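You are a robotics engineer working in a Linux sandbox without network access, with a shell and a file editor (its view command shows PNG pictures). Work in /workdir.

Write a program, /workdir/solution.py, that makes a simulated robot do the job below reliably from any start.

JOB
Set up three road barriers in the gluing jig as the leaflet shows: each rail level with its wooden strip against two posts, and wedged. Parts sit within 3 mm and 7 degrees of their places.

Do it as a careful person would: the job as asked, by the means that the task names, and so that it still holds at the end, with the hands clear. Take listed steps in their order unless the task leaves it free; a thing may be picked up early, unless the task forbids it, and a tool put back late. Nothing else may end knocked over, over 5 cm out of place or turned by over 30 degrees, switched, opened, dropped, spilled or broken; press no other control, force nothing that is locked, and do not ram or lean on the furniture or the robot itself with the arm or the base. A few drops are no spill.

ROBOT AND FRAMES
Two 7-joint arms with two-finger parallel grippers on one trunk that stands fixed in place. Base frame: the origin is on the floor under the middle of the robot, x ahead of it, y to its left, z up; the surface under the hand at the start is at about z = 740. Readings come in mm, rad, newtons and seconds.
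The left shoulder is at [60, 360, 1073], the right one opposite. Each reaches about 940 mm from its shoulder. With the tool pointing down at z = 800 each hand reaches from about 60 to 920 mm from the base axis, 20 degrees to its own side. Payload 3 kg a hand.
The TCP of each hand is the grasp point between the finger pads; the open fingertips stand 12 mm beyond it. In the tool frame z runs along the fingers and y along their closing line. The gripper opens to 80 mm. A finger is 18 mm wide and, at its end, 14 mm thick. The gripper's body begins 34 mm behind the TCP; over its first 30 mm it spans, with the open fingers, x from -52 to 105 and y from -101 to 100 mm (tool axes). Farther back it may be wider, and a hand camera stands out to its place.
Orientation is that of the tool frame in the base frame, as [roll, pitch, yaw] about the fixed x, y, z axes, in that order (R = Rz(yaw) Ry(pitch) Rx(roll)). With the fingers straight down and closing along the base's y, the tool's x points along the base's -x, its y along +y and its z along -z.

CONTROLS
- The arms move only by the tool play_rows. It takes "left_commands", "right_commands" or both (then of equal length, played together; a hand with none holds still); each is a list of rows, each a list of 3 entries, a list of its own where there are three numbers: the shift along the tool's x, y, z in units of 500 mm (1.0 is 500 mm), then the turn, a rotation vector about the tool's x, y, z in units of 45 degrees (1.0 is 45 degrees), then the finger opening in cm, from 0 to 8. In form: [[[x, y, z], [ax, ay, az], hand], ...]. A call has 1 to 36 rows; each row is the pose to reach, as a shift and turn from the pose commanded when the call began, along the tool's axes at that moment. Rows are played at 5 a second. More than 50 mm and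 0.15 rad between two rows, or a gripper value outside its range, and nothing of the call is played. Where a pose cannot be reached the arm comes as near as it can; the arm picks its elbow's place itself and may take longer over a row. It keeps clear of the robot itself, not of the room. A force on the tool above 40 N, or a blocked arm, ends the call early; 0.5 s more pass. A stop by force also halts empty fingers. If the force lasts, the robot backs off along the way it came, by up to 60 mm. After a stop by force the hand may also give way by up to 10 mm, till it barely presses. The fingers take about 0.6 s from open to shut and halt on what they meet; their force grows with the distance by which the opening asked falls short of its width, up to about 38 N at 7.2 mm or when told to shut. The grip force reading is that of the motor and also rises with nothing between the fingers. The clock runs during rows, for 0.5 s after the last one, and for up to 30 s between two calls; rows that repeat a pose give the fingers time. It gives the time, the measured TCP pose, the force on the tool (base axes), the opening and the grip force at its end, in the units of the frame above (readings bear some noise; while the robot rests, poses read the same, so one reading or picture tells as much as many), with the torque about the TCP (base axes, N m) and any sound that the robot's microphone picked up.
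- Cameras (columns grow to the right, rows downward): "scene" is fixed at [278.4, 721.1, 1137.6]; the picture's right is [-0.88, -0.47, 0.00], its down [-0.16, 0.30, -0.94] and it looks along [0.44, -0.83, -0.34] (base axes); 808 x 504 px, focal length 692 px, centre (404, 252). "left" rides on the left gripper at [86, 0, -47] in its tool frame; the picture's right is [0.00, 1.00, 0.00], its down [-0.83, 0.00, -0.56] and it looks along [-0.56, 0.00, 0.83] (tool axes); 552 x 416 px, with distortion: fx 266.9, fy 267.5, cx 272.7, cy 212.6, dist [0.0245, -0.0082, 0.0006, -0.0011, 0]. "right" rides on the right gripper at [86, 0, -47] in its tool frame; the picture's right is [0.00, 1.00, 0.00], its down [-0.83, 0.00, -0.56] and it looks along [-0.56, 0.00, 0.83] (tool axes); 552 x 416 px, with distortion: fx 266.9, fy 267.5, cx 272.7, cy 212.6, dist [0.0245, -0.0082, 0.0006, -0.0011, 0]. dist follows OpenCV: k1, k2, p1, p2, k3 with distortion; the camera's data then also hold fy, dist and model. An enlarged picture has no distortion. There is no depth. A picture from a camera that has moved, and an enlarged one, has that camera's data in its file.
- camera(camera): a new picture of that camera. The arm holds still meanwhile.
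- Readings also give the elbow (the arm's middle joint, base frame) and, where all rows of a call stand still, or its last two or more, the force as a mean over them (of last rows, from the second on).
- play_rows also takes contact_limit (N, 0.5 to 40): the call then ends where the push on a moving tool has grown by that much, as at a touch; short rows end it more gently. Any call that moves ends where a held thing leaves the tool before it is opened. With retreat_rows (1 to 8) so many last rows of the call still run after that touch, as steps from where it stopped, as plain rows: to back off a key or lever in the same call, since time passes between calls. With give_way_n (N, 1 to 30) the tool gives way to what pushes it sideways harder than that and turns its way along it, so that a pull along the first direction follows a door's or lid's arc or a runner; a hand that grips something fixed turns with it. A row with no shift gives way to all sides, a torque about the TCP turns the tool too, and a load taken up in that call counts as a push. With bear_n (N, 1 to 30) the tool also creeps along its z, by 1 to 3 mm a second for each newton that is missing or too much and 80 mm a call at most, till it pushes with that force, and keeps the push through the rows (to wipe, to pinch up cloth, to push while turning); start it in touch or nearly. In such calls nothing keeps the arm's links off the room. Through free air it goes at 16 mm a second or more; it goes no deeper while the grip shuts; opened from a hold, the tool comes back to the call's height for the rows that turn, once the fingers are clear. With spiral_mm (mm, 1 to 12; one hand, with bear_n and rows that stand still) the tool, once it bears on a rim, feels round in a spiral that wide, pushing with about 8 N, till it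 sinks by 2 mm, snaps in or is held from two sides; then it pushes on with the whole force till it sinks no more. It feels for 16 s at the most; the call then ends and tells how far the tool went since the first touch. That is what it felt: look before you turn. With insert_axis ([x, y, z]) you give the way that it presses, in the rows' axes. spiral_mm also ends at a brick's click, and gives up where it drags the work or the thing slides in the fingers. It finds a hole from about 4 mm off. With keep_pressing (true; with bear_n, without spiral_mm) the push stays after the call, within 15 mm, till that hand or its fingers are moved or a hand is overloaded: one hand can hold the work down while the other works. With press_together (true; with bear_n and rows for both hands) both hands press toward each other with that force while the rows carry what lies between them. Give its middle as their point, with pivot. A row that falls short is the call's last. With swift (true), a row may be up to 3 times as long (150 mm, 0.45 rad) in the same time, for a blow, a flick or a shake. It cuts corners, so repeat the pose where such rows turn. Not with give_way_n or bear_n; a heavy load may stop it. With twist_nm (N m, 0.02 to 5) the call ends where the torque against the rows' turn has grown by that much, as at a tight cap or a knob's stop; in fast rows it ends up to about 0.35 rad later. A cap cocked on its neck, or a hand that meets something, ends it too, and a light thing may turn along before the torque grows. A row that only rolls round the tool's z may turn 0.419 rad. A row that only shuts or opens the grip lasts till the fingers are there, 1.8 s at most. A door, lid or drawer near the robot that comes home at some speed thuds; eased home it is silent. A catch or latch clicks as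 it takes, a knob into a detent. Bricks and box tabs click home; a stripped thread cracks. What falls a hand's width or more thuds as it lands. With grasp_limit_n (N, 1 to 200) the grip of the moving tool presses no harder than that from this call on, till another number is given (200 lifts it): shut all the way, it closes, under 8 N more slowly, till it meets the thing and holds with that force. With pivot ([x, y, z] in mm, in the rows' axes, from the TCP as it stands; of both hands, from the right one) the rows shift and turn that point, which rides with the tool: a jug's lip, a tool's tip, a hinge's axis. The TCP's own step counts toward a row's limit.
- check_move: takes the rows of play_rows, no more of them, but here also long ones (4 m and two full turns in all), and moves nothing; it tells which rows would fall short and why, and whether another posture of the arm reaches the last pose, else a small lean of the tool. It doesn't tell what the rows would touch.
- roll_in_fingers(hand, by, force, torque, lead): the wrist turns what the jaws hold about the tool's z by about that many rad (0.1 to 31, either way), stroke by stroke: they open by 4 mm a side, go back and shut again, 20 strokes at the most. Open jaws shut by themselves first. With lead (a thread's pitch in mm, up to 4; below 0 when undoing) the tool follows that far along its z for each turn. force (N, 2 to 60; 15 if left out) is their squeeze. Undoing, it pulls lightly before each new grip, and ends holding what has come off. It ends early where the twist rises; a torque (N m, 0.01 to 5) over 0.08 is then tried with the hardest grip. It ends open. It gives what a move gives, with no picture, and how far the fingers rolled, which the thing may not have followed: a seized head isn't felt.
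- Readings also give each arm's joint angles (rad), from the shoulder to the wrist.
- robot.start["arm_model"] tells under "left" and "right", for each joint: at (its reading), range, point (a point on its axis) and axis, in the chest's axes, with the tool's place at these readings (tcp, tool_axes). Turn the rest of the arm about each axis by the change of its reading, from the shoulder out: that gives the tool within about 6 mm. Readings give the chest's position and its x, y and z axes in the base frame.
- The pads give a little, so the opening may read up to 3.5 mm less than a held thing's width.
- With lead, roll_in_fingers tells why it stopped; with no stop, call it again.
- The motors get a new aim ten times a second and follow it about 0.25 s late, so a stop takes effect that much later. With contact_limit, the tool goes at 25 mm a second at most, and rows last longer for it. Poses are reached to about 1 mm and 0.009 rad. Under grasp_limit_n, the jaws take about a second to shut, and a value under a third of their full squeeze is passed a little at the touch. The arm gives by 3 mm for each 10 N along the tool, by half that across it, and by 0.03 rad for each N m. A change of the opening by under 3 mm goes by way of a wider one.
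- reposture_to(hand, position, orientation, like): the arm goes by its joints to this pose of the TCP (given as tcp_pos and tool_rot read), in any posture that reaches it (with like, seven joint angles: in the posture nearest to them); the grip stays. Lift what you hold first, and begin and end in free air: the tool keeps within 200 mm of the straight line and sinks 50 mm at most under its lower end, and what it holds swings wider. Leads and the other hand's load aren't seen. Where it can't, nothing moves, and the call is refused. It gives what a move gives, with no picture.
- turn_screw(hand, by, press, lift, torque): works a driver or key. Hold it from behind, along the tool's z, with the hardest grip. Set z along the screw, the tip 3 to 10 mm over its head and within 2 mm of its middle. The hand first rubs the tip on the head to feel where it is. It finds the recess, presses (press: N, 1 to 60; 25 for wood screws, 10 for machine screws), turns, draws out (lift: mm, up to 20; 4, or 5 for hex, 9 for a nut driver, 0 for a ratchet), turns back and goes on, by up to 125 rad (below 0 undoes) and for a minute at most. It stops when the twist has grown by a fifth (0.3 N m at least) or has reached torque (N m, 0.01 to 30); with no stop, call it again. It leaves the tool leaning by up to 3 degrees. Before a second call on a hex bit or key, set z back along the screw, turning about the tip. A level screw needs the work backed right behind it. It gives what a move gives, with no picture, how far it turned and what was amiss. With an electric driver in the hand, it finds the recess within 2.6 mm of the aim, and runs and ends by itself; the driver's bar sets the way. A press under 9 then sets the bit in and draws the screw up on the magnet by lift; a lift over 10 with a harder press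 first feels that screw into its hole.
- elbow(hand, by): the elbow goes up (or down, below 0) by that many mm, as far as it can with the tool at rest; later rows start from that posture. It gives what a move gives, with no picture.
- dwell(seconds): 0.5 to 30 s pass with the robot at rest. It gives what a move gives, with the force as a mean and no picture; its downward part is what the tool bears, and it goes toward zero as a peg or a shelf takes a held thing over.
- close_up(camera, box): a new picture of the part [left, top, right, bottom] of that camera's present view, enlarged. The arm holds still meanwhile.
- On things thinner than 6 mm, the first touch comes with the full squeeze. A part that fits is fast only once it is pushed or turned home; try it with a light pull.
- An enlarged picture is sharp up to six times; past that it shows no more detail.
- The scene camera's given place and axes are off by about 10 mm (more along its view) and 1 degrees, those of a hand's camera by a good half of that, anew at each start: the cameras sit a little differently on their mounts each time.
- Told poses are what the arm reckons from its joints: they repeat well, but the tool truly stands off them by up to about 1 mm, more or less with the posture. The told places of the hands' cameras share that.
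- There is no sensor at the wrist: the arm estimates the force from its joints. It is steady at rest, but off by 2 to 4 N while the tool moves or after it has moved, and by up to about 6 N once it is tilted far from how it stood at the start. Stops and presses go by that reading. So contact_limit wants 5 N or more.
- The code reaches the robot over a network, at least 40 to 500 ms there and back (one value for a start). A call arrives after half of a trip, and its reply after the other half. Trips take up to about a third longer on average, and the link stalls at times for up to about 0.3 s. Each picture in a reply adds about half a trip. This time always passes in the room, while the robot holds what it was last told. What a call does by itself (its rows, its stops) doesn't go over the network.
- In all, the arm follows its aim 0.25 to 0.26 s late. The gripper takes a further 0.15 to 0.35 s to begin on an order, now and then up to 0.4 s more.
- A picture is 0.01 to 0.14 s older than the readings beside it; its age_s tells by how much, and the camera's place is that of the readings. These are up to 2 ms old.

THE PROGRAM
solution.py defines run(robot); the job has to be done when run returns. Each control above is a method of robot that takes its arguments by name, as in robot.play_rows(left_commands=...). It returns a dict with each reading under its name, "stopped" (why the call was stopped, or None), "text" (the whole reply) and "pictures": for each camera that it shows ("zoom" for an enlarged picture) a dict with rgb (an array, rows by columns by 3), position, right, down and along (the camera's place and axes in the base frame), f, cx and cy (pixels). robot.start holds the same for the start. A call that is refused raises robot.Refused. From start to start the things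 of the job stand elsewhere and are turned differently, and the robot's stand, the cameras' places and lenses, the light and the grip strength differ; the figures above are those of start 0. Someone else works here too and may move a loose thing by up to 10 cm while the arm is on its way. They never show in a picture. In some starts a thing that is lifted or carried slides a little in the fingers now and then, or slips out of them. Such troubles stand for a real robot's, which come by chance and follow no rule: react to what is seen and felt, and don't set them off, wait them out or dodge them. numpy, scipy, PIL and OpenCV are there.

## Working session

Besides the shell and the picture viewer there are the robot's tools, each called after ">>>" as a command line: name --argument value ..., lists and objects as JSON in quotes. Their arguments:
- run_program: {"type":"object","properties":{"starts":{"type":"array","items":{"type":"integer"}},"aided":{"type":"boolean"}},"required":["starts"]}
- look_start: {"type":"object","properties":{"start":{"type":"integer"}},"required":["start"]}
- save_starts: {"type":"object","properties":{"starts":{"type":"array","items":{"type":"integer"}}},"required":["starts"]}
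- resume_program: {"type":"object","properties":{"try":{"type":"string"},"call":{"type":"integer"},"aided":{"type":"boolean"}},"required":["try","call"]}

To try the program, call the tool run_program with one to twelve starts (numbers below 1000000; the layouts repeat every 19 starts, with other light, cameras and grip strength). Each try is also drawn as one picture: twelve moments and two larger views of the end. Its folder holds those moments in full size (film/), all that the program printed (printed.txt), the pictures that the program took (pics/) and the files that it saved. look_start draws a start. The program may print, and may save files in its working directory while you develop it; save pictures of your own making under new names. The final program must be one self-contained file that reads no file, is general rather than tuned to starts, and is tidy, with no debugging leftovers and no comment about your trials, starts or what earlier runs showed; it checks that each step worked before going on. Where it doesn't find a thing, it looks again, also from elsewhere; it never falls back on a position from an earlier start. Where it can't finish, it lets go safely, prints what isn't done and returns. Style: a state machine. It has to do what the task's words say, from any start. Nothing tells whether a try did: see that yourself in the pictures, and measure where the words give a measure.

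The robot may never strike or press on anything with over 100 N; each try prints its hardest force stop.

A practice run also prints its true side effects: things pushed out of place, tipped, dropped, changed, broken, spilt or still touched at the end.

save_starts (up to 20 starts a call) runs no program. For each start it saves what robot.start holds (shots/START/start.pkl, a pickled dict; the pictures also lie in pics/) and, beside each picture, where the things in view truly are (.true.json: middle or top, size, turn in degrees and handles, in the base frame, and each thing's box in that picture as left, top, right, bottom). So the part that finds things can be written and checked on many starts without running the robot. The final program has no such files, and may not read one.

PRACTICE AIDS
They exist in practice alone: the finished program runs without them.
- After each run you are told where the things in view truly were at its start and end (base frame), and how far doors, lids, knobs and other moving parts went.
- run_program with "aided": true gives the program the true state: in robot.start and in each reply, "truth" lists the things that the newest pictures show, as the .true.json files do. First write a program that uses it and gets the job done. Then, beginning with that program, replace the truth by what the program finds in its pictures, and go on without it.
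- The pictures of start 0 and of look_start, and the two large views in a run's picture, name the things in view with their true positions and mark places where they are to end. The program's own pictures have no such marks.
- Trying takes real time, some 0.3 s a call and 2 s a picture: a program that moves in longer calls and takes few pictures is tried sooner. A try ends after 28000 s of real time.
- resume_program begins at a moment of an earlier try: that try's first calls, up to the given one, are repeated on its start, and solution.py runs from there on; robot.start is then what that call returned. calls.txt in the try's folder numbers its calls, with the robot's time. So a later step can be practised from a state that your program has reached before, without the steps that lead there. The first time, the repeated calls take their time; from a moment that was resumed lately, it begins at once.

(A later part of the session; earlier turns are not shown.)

```bash
cd /workdir; cat src/e_rig.py src/f_bench.py
```

```text
class Rig:
    """The robot's controls and cameras, in terms of poses."""

    CAMERA = pose(np.array([[0, -0.8269, -0.56235], [1, 0, 0], [0, -0.56235, 0.8269]]), (85.65, 0, -47.75))

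    def __init__(self, robot):
        self.robot, self.readings = robot, dict(robot.start)
        chest = np.array(robot.start["chest position"])
        self.chains = {hand: Chain(robot.start["arm_model"][hand], chest, SIDE[hand]) for hand in HANDS}
        self.aims = {hand: self.reading(hand) for hand in HANDS}
        self.sureness = {hand: 1 for hand in HANDS}
        self.openings = {hand: OPEN for hand in HANDS}
        self.mounts = {hand: np.eye(4) for hand in HANDS}
        self.casts, self.lenses = {}, {}

    def reading(self, hand):
        return pose(Rotation.from_euler("xyz", self.readings[hand + "_tool_rot"]).as_matrix(),
                    self.readings[hand + "_tcp_pos"])

    def width(self, hand):
        return self.readings[hand + "_grip_width"]

    def force(self, hand):
        return np.array(self.readings[hand + "_force"])

    def fingers(self, hand, tool):
        return [Thing("finger", tool @ pose(about(EZ, turn)) @ shift(y=self.width(hand) / 2), FINGER)
                for turn in (0, 180)]

    def gripper(self, hand):
        return [Thing("gripper", self.aims[hand], GRIPPER)] + self.fingers(hand, self.aims[hand])

    def _learn(self, hand, tool, weight):
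        """Draws the record of the commanded pose toward a reading, unless the tool is being pushed."""
        if np.linalg.norm(self.force(hand)) < 4.5:
            self.sureness[hand] = min(self.sureness[hand] + weight, 6)
            error, share = inverse(self.aims[hand]) @ tool, weight / self.sureness[hand]
            self.aims[hand] = self.aims[hand] @ pose(spin(share * rotvec(error[:3, :3])), share * error[:3, 3])

    def _send(self, hand, path, **options):
        steps = [inverse(self.aims[hand]) @ goal for goal in path]
        rows = [[(step[:3, 3] / 500).tolist(), (np.degrees(rotvec(step[:3, :3])) / 45).tolist(),
                 float(self.openings[hand]) / 10] for step in steps]
        try:
            self.readings.update(self.robot.play_rows(**{hand + "_commands": rows}, **options))
        except self.robot.Refused as refusal:
            raise Trouble(f"a move was refused: {refusal}")

    def play(self, hand, path, **options):
        """Plays a list of poses; tells whether the robot stopped before the end."""
        for first in range(0, len(path), 20):
            poses = [self.aims[hand]] + list(path[first:first + 20])
            self._send(hand, poses[1:], **options)
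            tool = self.reading(hand)
            if self.readings["stopped"]:
                way = [a @ pose(spin(share * rotvec(a[:3, :3].T @ b[:3, :3])), share * (inverse(a) @ b)[:3, 3])
                       for a, b in zip(poses, poses[1:]) for share in np.linspace(0, 1, 40)]
                nearest = min(way, key=lambda frame: sum(apart(frame, tool)))
                self.aims[hand], self.sureness[hand] = nearest if max(apart(nearest, tool)) < 3 else tool, 1
                return True
            shortfall = max(apart(poses[-1], tool)) - 0.45 * np.linalg.norm(self.force(hand))
            self.aims[hand] = poses[-1]
            if shortfall > 3:
                self.aims[hand], self.sureness[hand] = tool, 0
            self._learn(hand, tool, 1)
            if shortfall > 9:
                raise Trouble(f"the {hand} arm fell short of its aim")
        return False

    def line(self, hand, goal, step=25.0):
        return self.chains[hand].between(self.aims[hand], goal, step)

    def move(self, hand, path):
        if self.play(hand, path + path[-1:]):
            raise Trouble(f"the {hand} arm was stopped: {self.readings['stopped']}")

    def feel(self, hand, goals, limit):
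        """Goes slowly by way of these poses; tells whether it touched something."""
        legs = zip([self.aims[hand]] + goals, goals)
        path = [frame for leg in legs for frame in self.chains[hand].between(*leg, 10.0, 3.0)]
        return self.play(hand, path, contact_limit=limit)

    def grip(self, hand, opening):
        self.openings[hand] = min(opening, OPEN)
        self._send(hand, [self.aims[hand]] * 4)

    def shut(self, hand):
        """Closes the fingers softly, then squeezes with their full force."""
        self.openings[hand] = 0
        for limit in (7, 200):
            self._send(hand, [self.aims[hand]] * 4, grasp_limit_n=limit)

    def _view(self, hand, picture):
        tool = camera_pose(picture) @ inverse(self.CAMERA)
        self._learn(hand, tool, 1.5)
        view = View(picture, hand, self.mounts[hand], self.casts[hand],
                    self.fingers(hand, tool) + self.gripper(OTHER[hand]))
        view.tool = tool
        return view

    def look(self, hand):
        picture = self.robot.camera(camera=hand)["pictures"][hand]
        if hand not in self.casts:
            self.casts[hand] = colour_cast(np.asarray(picture["rgb"], np.uint8))
        view = self._view(hand, picture)
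        self.lenses[hand] = view.f, view.centre, view.size
        return view

    def zoom(self, hand, points, margin=10.0):
        """An enlarged picture of these points, with a margin in mm."""
        f, centre, size = self.lenses[hand]
        seen = carry(inverse(self.aims[hand] @ self.CAMERA @ self.mounts[hand]), points)
        depth = np.maximum(seen[:, 2:], 10)
        low = np.clip((centre + f * (seen[:, :2] - margin) / depth).min(0), 0, size)
        high = np.clip((centre + f * (seen[:, :2] + margin) / depth).max(0), 0, size)
        half = size / 2 * max(((high - low) / size).max(), 1 / 6)
        middle = np.clip((low + high) / 2, half, size - half)
        box = np.r_[middle - half, middle + half].round().tolist()
        return self._view(hand, self.robot.close_up(camera=hand, box=box)["pictures"]["zoom"])

    def raise_elbow(self, hand):
        """Brings back up an elbow that the arm has let sink."""
        chain = self.chains[hand]
        wanted = chain.forward(chain.solve(self.aims[hand])[0])[2][0, 3, 2] - self.readings[hand + "_elbow"][2]
        if wanted > 60:
            try:
                self.readings.update(self.robot.elbow(hand=hand, by=float(min(wanted, 300))))
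            except self.robot.Refused:
                pass


def camera_station(eye, yaw, pitch):
    """The tool pose that puts the hand camera at a place, looking pitch degrees ahead of straight down."""
    rot = about(EZ, yaw) @ about(EY, 34.2 - pitch) @ DOWN
    return pose(rot, np.asarray(eye, float) - rot @ Rig.CAMERA[:3, 3])


def camera_aimed(target, distance, yaw, pitch):
    return camera_station(target + distance * about(EZ, yaw) @ about(EY, -pitch) @ EZ, yaw, pitch)


def solve_mounts(sightings, jig):
    """The cameras' true mounts and the jig's pose that agree best with all pictures of jaws and jig."""
    terms = []
    for view, thing in sightings:
        points, normals, weights = measure(thing, view, 0.8)
        errors = ((carry(thing.frame, points) - view.eye) * normals).sum(1)
        weights = weights / (1 + (errors / 0.25) ** 2)
        weights = np.sqrt(weights / max(weights.sum(), 30)) * (4 if thing.kind == "jaws" else 1)
        terms.append((view, thing.kind, points, normals @ view.frame[:3, :3] * weights[:, None]))

    def unpack(values):
        mounts = {hand: pose(spin(six[3:] / 300), six[:3]) for hand, six in zip(HANDS, values[:12].reshape(2, 6))}
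        return mounts, jig.frame @ pose(spin(EZ * values[15] / 100), values[12:15])

    def errors(values):
        mounts, frame = unpack(values)
        return np.concatenate([0.02 * values] + [
            (carry(inverse(view.told @ mounts[view.hand]) @ (frame if kind == "jig" else view.tool), points)
             * normals).sum(1) for view, kind, points, normals in terms])

    return unpack(least_squares(errors, np.zeros(16)).x)


# ---------------------------------------------------------------- what is known of the bench

NEEDED = {"post": 6, "rail": 3, "wedge": 3}
SURE, LIKELY = 0.68, 0.5
UPRIGHT = np.eye(3)
LYING = {"post": [about(EY, 103.5), about(EX, 112)],
         "rail": [about(EY, 90), about(EY, -90)],
         "wedge": [about(EY, 90), about(EY, -84), about(EX, 90), about(EX, -90)]}


def tilt(frame):
    return np.degrees(np.arccos(np.clip(frame[2, 2], -1, 1)))


def leaning(angles, directions):
    return [about(about(EZ, direction) @ EX, angle) for angle in angles for direction in directions]


class Bench:
    """The fixtures, the parts and the cloths, as last seen."""

    def __init__(self):
        self.table = 740.0
        self.fixtures, self.parts, self.cloth = {}, [], np.zeros((0, 3))
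        self.cloth_give, self.failed_grasps = 6.0, []

    @property
    def jig(self):
        return self.fixtures["jig"]

    def things(self, without=None):
        return [thing for thing in list(self.fixtures.values()) + self.parts if thing is not without]

    def goal(self, place):
        return self.jig.frame @ PLACES[place][1]

    def place_of(self, part):
        """The place in the jig in which a part sits well, if any."""
        for place, (kind, _) in enumerate(PLACES):
            if kind == part.kind:
                distance, angle = miss(kind, part.frame, self.goal(place))
                ends_off = np.linalg.norm(cross(part.frame[:3, 1], self.goal(place)[:3, 1])) * part.shape.high[1]
                if distance < 2.4 and angle < 5.5 and ends_off < 2.0:
                    return place
        return None

    def loose(self):
        return [part for part in self.parts if self.place_of(part) is None]

    def empty_places(self):
        return sorted(set(range(len(PLACES))) - {self.place_of(part) for part in self.parts})

    def missing(self):
        return [kind for kind, count in NEEDED.items() if sum(part.kind == kind for part in self.parts) < count]

    def floor(self, points):
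        """The points brought down to the table or board under them."""
        points = np.array(points, float)
        points[:, 2] = self.table
        for name, top in (("post board", BOARD_TOP), ("rail board", BOARD_TOP), ("jig", JIG_TOP)):
            if name in self.fixtures:
                board = self.fixtures[name]
                over = (np.abs(carry(inverse(board.frame), points)) < board.shape.high)[:, :2].all(1)
                points[over, 2] = self.table + top
        return points

    def seats(self, kind):
        """The poses that holders give to a part of this kind."""
        frames = [self.goal(place) for place in range(len(PLACES)) if PLACES[place][0] == kind]
        for name, held, frame in HOLDERS:
            if held == kind and name in self.fixtures:
                frames.append(self.fixtures[name].frame @ frame)
        if kind == "rail":
            frames += [frame @ pose(about(EZ, 180)) for frame in frames]
        return [Thing(kind, frame) for frame in frames]

    def has_room_for(self, thing, without=None):
        """Whether a thing could truly be there: on the bench, and not inside another."""
        skin = thing.skin[::3]
        return -4 < thing.bottom - self.table < 75 and not any(
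            (other.gaps(skin) < (0.5 if other.kind in NEEDED or other.kind == "sample" else -2.5)).mean() > 0.25
            for other in self.things(without)
            if np.linalg.norm(other.middle - thing.middle) < other.shape.radius + thing.shape.radius)

    def find_fixture(self, name, views, centre, reach, angles, slack):
        """Searches a part of the table for a board or the leaflet; gives it, or None."""
        spots = grid(np.r_[centre[:2], self.table], (*reach, 0), slack * 1.5)
        guesses = []
        for rough in sweep(name, views, yaws([UPRIGHT], angles), spots, slack, True, 3):
            spots = grid(np.r_[rough.middle[:2], self.table], (slack * 2, slack * 2, 0), slack / 2)
            guesses += sweep(name, views, yaws([rough.frame[:3, :3]], range(-6, 7, 2)), spots, slack / 2, True, 1)
        for guess in guesses:
            guess.frame[2, 3] = self.table
        return best_fit(guesses, views, (slack, 3, 1.5), FLAT, self.things(self.fixtures.get(name)))

    def map_cloth(self, views):
        """Finds the top of the cloths: within their outline in all views, the height at which the views agree best."""
        ground = np.dstack(np.meshgrid(np.arange(300, 1100, 2.5), np.arange(-720, 720, 2.5), [self.table]))
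        ballots = []
        for view in views:
            cloth = cv2.morphologyEx((view.colours["cloth"] > 127).astype(np.uint8), cv2.MORPH_OPEN, np.ones((3, 3)))
            cloth = cv2.dilate(cv2.morphologyEx(cloth, cv2.MORPH_CLOSE, np.ones((11, 11))), np.ones((3, 3)))
            ballot = np.where(cloth > 0, 1, np.where(view.outline(self.parts) > 0, 0, -2)).astype(np.float32)
            ballot[view.outline(view.blockers, 8) > 0] = ballot[[0, -1]] = ballot[:, [0, -1]] = 0
            ballots.append(ballot)
        heights, standing, agreement = np.arange(5, 150, 5), True, []
        for height in heights:
            votes = [view.read(ballot, ground + height * EZ) for view, ballot in zip(views, ballots)]
            standing = standing & (sum(votes) >= 2)
            shades = []
            for view, vote in zip(views, votes):
                shade = view.read(view.tone, ground + height * EZ).sum(2)
                shade = (shade - cv2.blur(shade, (7, 7))) * (vote != 0)
                shades.append(shade / np.sqrt(cv2.blur(shade ** 2, (7, 7)) + 16))
            pairs = cv2.GaussianBlur(sum(shades) ** 2 - sum(shade ** 2 for shade in shades), (0, 0), 4)
            agreement.append(np.where(standing, pairs, -np.inf))
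        ground[..., 2] += cv2.medianBlur(heights[np.argmax(agreement, axis=0)].astype(np.uint8), 7)
        covered = cv2.morphologyEx(np.isfinite(agreement[0]).astype(np.uint8), cv2.MORPH_OPEN, np.ones((7, 7)))
        self.cloth = ground[::2, ::2][covered[::2, ::2] > 0]

    def blobs(self, view, colour):
        """Patches of a colour that nothing known accounts for, each as points on the bench, largest first."""
        alike_in_colour = {colour, "paper"} | ({"red"} if colour == "dark" else set())
        known = [thing for thing in self.things() if alike_in_colour & set(thing.shape.materials)]
        cloth = cv2.morphologyEx((view.colours["cloth"] > 127).astype(np.uint8), cv2.MORPH_OPEN, np.ones((7, 7)))
        taken = view.outline(known, 3) | view.outline(view.blockers, 6) | cv2.dilate(cloth, np.ones((5, 5)))
        mask = ((view.colours[colour] > 190) & (taken == 0)).astype(np.uint8)
        count, labels = cv2.connectedComponents(cv2.dilate(mask, np.ones((5, 5))))
        found = []
        for label in range(1, count):
            points = view.ground(np.argwhere((labels == label) & (mask > 0))[:, ::-1],
                                 self.table + (28 if colour == "red" else 12))
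            middle = points.mean(0)
            area = len(points) / view.scale(middle) ** 2
            if 60 < area < 9000 and 260 < middle[0] < 980 and abs(middle[1]) < 680:
                found.append((area, points))
        return [points for _, points in sorted(found, key=lambda pair: -pair[0])]

    def recognise(self, kind, views, patch, without=None, thorough=False):
        """The part of this kind that best explains a patch, and its merit; likely poses are tried first."""
        others, centre = self.things(without), patch.mean(0)
        if kind == "rail":
            run = heading(np.linalg.eigh(np.cov(patch[:, :2].T))[1][:, 1])
            axes = about(EZ, run).T
            spare = np.clip((230 - np.ptp(patch @ axes[0])) / 2, 25, 90)
            spots = grid(centre, (spare, 22, 0), 2.0, axes)
            angles = [run + side + nudge for side in (-90, 90) for nudge in (-3, -1.5, 0, 1.5, 3)]
            rounds = [yaws([UPRIGHT] + LYING[kind], angles),
                      yaws([about(EY, roll) for roll in (-65, -35, 35, 65)], angles)]
        else:
            spots = grid(centre, (36, 36, 0), 3.0)
            angles = range(0, 360, 12)
            upright = yaws([UPRIGHT], angles[:15] if kind == "post" else angles)
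            rounds = [upright, yaws(LYING[kind], angles), yaws(leaning((14,), range(0, 360, 60)), angles)]
            if thorough:
                rounds.append(yaws(leaning(range(35, 180, 24), range(0, 360, 30)), angles[::2]))
        spots, best = self.floor(spots), (None, 0.0)
        for turns in [None] + rounds:
            if turns is None:
                guesses = [seat for seat in self.seats(kind) if seat.gaps(patch[::5]).min() < 15]
            else:
                guesses = sweep(kind, views, turns, spots, 1.8, True, 5)
            for guess in guesses:
                found = self.refit(guess, views, (1.5, 1, 0.6) if turns is None else (4, 2, 1, 0.6), others)
                if found[1] > best[1] and self.has_room_for(found[0], without):
                    best = found
            if best[1] > SURE:
                break
        return self.either_way(best, views, others)

    def refit(self, guess, views, reaches, others):
        """Fits a part freely and, where it nearly rests flat, resting flat; gives the better with its merit."""
        free, merit = best_fit([guess], views, reaches, FREE, others)
        found = [(free, merit - 0.08)]
        ups = [twin[2, :3] for rest in [UPRIGHT] + LYING[guess.kind] for twin in alike(guess.kind, pose(rest))]
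        up = max((free.frame[:3, :3] @ up for up in ups), key=lambda up: up[2])
        if up[2] > (0.8 if guess.kind == "rail" else 0.98):
            flat = free.at(turned(free.frame, spin(unit(cross(up, EZ)) * np.arccos(min(up[2], 1))), free.middle))
            ray, seats = flat.middle - views[-1].eye, self.seats(guess.kind)
            on_edge = guess.kind == "rail" and abs(flat.frame[2, 2]) > 0.5
            levels = {round(seat.bottom - self.table, 1) for seat in seats} | {0.0, BOARD_TOP, JIG_TOP}
            for level in levels:
                drop = flat.bottom - self.table - level
                low = flat.at(shift(*ray * drop / max(-ray[2], 10)) @ flat.frame)
                seated = any(np.linalg.norm((seat.middle - low.middle) * (1, 1, 5)) < 5 for seat in seats)
                borne = abs(self.floor([low.middle])[0, 2] - low.bottom) < 1 and not on_edge
                if abs(drop) < 14 and (seated or borne):
                    low, low_merit = best_fit([low], views, (1.5, 0.8), FLAT, others)
                    if seated or not any((other.gaps(low.skin[::7]) < -2).mean() > 0.02 for other in others):
                        found.append((low, low_merit + 0.04))
        return max(found, key=lambda pair: pair[1])

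    def either_way(self, found, views, others):
        """A wedge looks much the same after half a turn about its length; gives the better of the two."""
        part = found[0]
        if part is None or part.kind != "wedge":
            return found
        flipped = part.at(part.frame @ turned(np.eye(4), about(EY, -6) @ about(EZ, 180), np.array([-5.6, 0, 26])))
        return max(found, self.refit(flipped, views, (2, 1, 0.6), others), key=lambda pair: pair[1])
```

```bash
cd /workdir; cat src/g_plan.py
```

```text
# ---------------------------------------------------------------- grips and plans

PAD_MIDDLE, FINGERTIP = 3.5, 12.2
HOVER, CARRY_HEIGHT = 65.0, 82.0

# frame: the tool in the part's frame; firm: good enough to set the part into the jig.
Grip = namedtuple("Grip", "frame width cost firm")
# goal: the part's next pose; place: its place in the jig, or None on the table; taker: the other hand's grip.
Plan = namedtuple("Plan", "cost part hand grip opening goal place taker")


def grips(closing, approach, pad, tilts, width, cost, firm):
    """Grips with the pads' middle at a point of the part, tilted about the closing line."""
    found = []
    for angle, y in itertools.product(tilts, (closing, -closing)):
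        z = about(closing, angle) @ approach
        frame = pose(np.array([cross(y, z), y, z]).T, np.array(pad) - PAD_MIDDLE * z)
        found.append(Grip(frame, width, cost, firm))
    return found


def post_grips():
    tilts = [0] + [side * angle for angle in (10, 20, 30, 45, 60, 75, 90, 105) for side in (-1, 1)]
    found = [grips(EX, -EZ, (0, 0, z), tilts, 22.5, cost, True) for z, cost in ((26, 1), (30, 0), (35, 4), (39, 12))]
    found += [grips(EY, -EZ, (x, 0, z), tilts, 11.3, 15, False) for x in (-10, 10) for z in (24, 32)]
    found += [grips(axis, -EZ, side * 6 * cross(axis, EZ) + 3 * EZ, range(-180, 180, 15), 39.0, 20, False)
              for axis in (EX, EY) for side in (-1, 1)]
    return sum(found, [])


def wedge_grips():
    found = [grips(EY, -EZ, (x, 0, z), range(-30, 31, 10), 24.0, cost, True)
             for x, z, cost in ((-7, 45, 0), (-7, 49, 1), (-7, 53, 8))]
    for z, cost in ((46, 2), (36, 2), (24, 6), (10, 10)):
        found.append(grips(EY, -EZ, (-4.2 - z / 19, 0, z), range(-180, 180, 10), 24.0, cost, False))
        found += [grips(EY, -EZ, (side * 5.5 - 4.2 - z / 19, 0, z), range(-180, 180, 10), 24.0, cost + 4, False)
                  for side in (-1, 1)]
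        found.append(grips(about(EY, -3) @ EX, about(EY, -3) @ -EZ, (-4.2 - z / 19, 0, z),
                           range(-180, 180, 15), 9.0 + z / 9.5, cost + 12, False))
    return sum(found, [])


def rail_grips():
    """Across the thickness to set it in; by the fingertips across the width to lift it where it lies flat."""
    found = [grips(EX, -up * EZ, (0, side * y, up * z), range(-30, 31, 10), 6.6, cost, True)
             for y in (0, 22, 34, 45) for side in {y > 0 and -1 or 1, 1} for up in (-1, 1)
             for z, cost in ((1.5, 0), (6.5, 8))]
    for y, side, roll, (depth, cost) in itertools.product((-75, -55, -38, -20, 20, 38, 55, 75), (-1, 1),
                                                          range(-12, 13, 6), ((1.5, 10), (4.0, 4), (7.0, 0))):
        closing, approach = about(EY, roll) @ EZ, side * about(EY, roll) @ EX
        pad = (-1.3, y, 0) + (depth + PAD_MIDDLE - FINGERTIP) * approach
        found.append(grips(closing, approach, pad, [0], 21.0, cost + abs(roll) / 3 + abs(y) / 8, False))
    # The camera should see the rail's nearer end.
    return [grip._replace(cost=grip.cost + 12 * (grip.frame[1, 3] * grip.frame[1, 0] < 25)) for grip in sum(found, [])]


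GRIPS = {"post": post_grips(), "rail": rail_grips(), "wedge": wedge_grips()}


def backed(tool, distance=HOVER):
    return tool @ shift(z=-distance)


def meeting_pose(hand, lean, height):
    """Where a hand holds a rail out for the other one."""
    return tool_pose((470, 35 * SIDE[hand], height), -90 * SIDE[hand], (0, lean, 0))


class Space:
    """Everything that one hand must keep clear of, as points."""

    def __init__(self, bench, chain, without=None, extra=()):
        points = np.vstack([thing.skin for thing in bench.things(without) + list(extra)])
        slack = np.r_[np.zeros(len(points)), np.full(len(bench.cloth), bench.cloth_give)]
        points = np.vstack([points, bench.cloth])
        order = np.argsort(points[:, 2])
        self.points, self.slack = points[order], slack[order]
        self.heights, self.table, self.chain = self.points[:, 2].copy(), bench.table, chain
        self.tree = cKDTree(np.vstack([self.points[::7], [(0, 0, 0)]]))

    def gap(self, thing):
        """The room around a thing, up to 20 mm."""
        corners = carry(thing.frame, thing.shape.corners)
        low, high = corners.min(0) - 20, corners.max(0) + 20
        first = np.searchsorted(self.heights, low[2])
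        x, y = self.points[first:, :2].T
        near = first + np.flatnonzero((x > low[0]) & (x < high[0]) & (y > low[1]) & (y < high[1]))
        gap = min(20.0, corners[:, 2].min() - self.table)
        return min(gap, (thing.gaps(self.points[near]) + self.slack[near]).min()) if len(near) else gap

    def finger_gap(self, tool, opening):
        return min(self.gap(Thing("finger", tool @ pose(about(EZ, turn)) @ shift(y=opening / 2), FINGER))
                   for turn in (0, 180))

    def body_gap(self, tool):
        return self.gap(Thing("gripper", tool, GRIPPER))

    def strain(self, tools):
        """For each tool pose, how awkward it is for the arm; infinite where it is out of reach."""
        tools = np.asarray(tools).reshape(-1, 4, 4)
        strain, down = np.full(len(tools), np.inf), tools[:, 2, 2] < -0.35
        if down.any():
            joints, reached = self.chain.solve(tools[down])
            forearm = self.chain.forearm(joints)
            reached &= np.minimum(self.tree.query(forearm, distance_upper_bound=80)[0],
                                  forearm[..., 2] - self.table).min(1) > 70
            strain[down] = np.where(reached, 30 * np.maximum(0.95 - joints[:, 3], 0) + 0.6 * joints[:, 6] ** 2
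                                    + 6 * np.arccos(np.clip(-tools[down, 2, 2], -1, 1)), np.inf)
        return strain

    def crowding(self, tool, width, spares):
        """How tight it is around the gripper at a pose (infinite if it won't go), and the best opening."""
        body = self.body_gap(tool)
        options = [(np.inf, width)]
        for spare in spares if body > 1.5 else ():
            gap = self.finger_gap(tool, width + 2 * spare)
            if gap > 0.25:
                options.append((1.5 * max(10 - body, 0) + 4 * max(3 - gap, 0) + max(5 - spare, 0), width + 2 * spare))
                if gap > 3:
                    break
        return min(options)

    def route(self, start, goal, opening, load=None):
        """A list of poses from start to goal that is in reach and clear; load is a thing in the tool's frame."""
        def room(tool):
            gap = min(self.body_gap(tool), self.finger_gap(tool, opening))
            return min(gap, self.gap(load.at(tool @ load.frame))) if load else gap

        wanted, best = min(11.0, room(start) - 1, room(goal) - 1), (min(1.0, room(start) - 1), None)
        for rise, inward in ((None, 0), (0, 0), (60, 0), (60, 1), (150, 0), (150, 1), (-100, 1)):
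            stops = [start, goal]
            if rise is not None:
                height = np.clip(max(start[2, 3], goal[2, 3]) + rise, self.table + 100, self.table + 340)
                stops[1:1] = [shift(inward * (520 - end[0, 3]), 0, height - end[2, 3]) @ end for end in stops]
            path = [tool for leg in zip(stops, stops[1:]) for tool in self.chain.between(*leg, 28.0)]
            if np.isfinite(self.strain(path[min(2, len(path) - 1):])).all():
                gap = min(map(room, path))
                if gap >= wanted:
                    return path
                best = max(best, (gap, path), key=lambda pair: pair[0])
        if best[1] is None:
            raise Trouble("no clear way for the arm")
        return best[1]


class Planner:
    """Finds the ways in which one part can be taken and brought nearer to a place in the jig."""

    def __init__(self, rig, bench, part, parks):
        self.bench, self.part, self.grips = bench, part, GRIPS[part.kind]
        self.spaces = {hand: Space(bench, rig.chains[hand], part, [Thing("gripper", parks[OTHER[hand]], GRIPPER)])
                       for hand in HANDS}
        self.known = {}

    def holds(self, hand, frame, choices, taking):
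        """The grips with which a hand can take (or leave) the part at a pose: (cost, grip, opening), best first."""
        if not choices:
            return []
        space, tools = self.spaces[hand], frame @ np.array([grip.frame for grip in choices])
        strains = space.strain(np.concatenate([tools, backed(tools), shift(z=CARRY_HEIGHT) @ tools]))
        found = []
        for grip, tool, strain in zip(choices, tools, strains.reshape(3, -1).max(0)):
            if np.isfinite(strain):
                key = hand, taking, tool.tobytes()
                    self.known[key] = space.crowding(tool, grip.width, (7, 4, 2.2) if taking else (3.2, 1.8))
                crowding, opening = self.known[key]
                failed = sum(sum(apart(tool, tried)) < 12 for tried in self.bench.failed_grasps) if taking else 0
                if np.isfinite(crowding):
                    found.append((grip.cost / 2 + strain + crowding + 12 * failed, grip, opening))
        return sorted(found, key=lambda option: option[0])

    def direct(self, place, frame=None):
        """One hand takes the part and sets it in."""
        frame, plans = self.part.frame if frame is None else frame, []
        for hand in HANDS:
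            takes = self.holds(hand, frame, [grip for grip in self.grips if grip.firm], True)
            for goal in alike(self.part.kind, self.bench.goal(place)):
                leaves = {id(grip): cost for cost, grip, _ in self.holds(hand, goal, [t[1] for t in takes], False)}
                plans += [Plan(cost + leaves[id(grip)], self.part, hand, grip, opening, goal, place, None)
                          for cost, grip, opening in takes if id(grip) in leaves]
        return cheapest(plans)

    def handed_over(self, place, frame=None):
        """One hand lifts a flat rail by its edges; the other takes it by its faces and sets it in."""
        if self.part.kind != "rail":
            return None
        frame, plans = self.part.frame if frame is None else frame, []
        for hand in HANDS:
            takes = self.holds(hand, frame, [grip for grip in self.grips if not grip.firm], True)
            for goal in alike("rail", self.bench.goal(place)) if takes else ():
                for more, taker, _ in self.holds(OTHER[hand], goal, [g for g in self.grips if g.firm], False)[:12]:
                    plans += itertools.islice(
                        (Plan(30 + cost + more, self.part, hand, grip, opening, goal, place, taker)
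                         for cost, grip, opening in takes if self.meeting(hand, grip.frame, taker) is not None), 1)
        return cheapest(plans)

    def meeting(self, hand, hold, taker):
        """The pose in which a hand can offer the rail for the other hand's grip, or None."""
        between = inverse(hold) @ taker.frame
        if between[0, 3] > -68 or between[0, 0] > 0 or GRIPPER.gaps(carry(between, GRIPPER.skin)).min(1).min() < 4:
            return None
        for height, lean in itertools.product((115, 160), (45, -45)):
            tool = meeting_pose(hand, lean, self.bench.table + height)
            needs = ((hand, tool), (OTHER[hand], tool @ between), (OTHER[hand], tool @ between @ shift(60, 0, -45)))
            if all(np.isfinite(self.spaces[who].strain(frame)[0]) and self.spaces[who].body_gap(frame) > 12
                   for who, frame in needs):
                return tool
        return None

    def table_spots(self):
        """Bare spots of the table that both hands reach, the handiest first."""
        spots = self.bench.floor(grid(np.array([500.0, 20, 0]), (120, 240, 0), 30.0))
        room = self.spaces["left"].tree.query(spots)[0]
        order = np.argsort(np.linalg.norm(spots[:, :2] - (520, 20), axis=1) + 4 * np.maximum(85 - room, 0))
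        return [spots[k] for k in order if spots[k, 2] == self.bench.table and room[k] > 40]

    def table_poses(self, turns):
        spots, poses = self.table_spots(), []
        for spot, turn in itertools.product(spots[:1] + spots[7:22:7], turns):
            thing = self.part.at(pose(turn, spot - turn @ self.part.shape.middle))
            thing = thing.at(shift(z=self.bench.table - thing.bottom) @ thing.frame)
            if self.spaces["left"].tree.query(thing.skin[::5])[0].min() > 22:
                poses.append(thing.frame)
        return poses

    def resting_turns(self):
        """Ways to leave the part on the table, the most useful first."""
        rests = [[UPRIGHT], LYING[self.part.kind]]
        if self.part.kind == "post":
            rests[1:1] = [leaning([angle], range(0, 360, 90)) for angle in (15, 30)]
        if self.part.kind == "rail":
            rests.reverse()
        return [yaws(turns, (0, 180, 30, -30, 150, -150, 60, -60, 120, -120, 90, -90)) for turns in rests]

    def onto_table(self, takes, rounds, useful=lambda frame: True):
        """The best way to put the part on the table with one of these grips; takes are by hand."""
        for turns in rounds:
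            plans = []
            for rank, goal in enumerate(self.table_poses(turns)):
                if plans and rank % len(turns) == 0:
                    break
                for hand, options in takes.items():
                    leaves = {id(grip): cost
                              for cost, grip, _ in self.holds(hand, goal, [t[1] for t in options], False)}
                    plans += [Plan(35 + cost + leaves[id(grip)], self.part, hand, grip, opening, goal, None, None)
                              for cost, grip, opening in options if id(grip) in leaves]
            plans = {id(plan.goal): plan for plan in sorted(plans, key=lambda plan: -plan.cost)}.values()
            for plan in sorted(plans, key=lambda plan: plan.cost)[:6]:
                if useful(plan.goal):
                    return plan
        return None

    def all_takes(self):
        most = 10 if tilt(self.part.frame) < 25 else 200
        return {hand: self.holds(hand, self.part.frame, self.grips, True)[:most] for hand in HANDS}

    def relayed(self, place):
        """The part goes onto the table first, to be stood up or to be taken again by the other hand."""
        def useful(frame):
            if self.part.kind != "rail" and tilt(frame) > 5:
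                return tilt(frame) < tilt(self.part.frame) - 25
            return bool(self.direct(place, frame) or self.handed_over(place, frame))

        return self.onto_table(self.all_takes(), self.resting_turns(), useful)

    def set_aside(self):
        """The part goes to a bare spot of the table, in whatever way it can."""
        return self.onto_table(self.all_takes(), self.resting_turns())


def cheapest(plans):
    return min((plan for plan in plans if plan), key=lambda plan: plan.cost, default=None)
```

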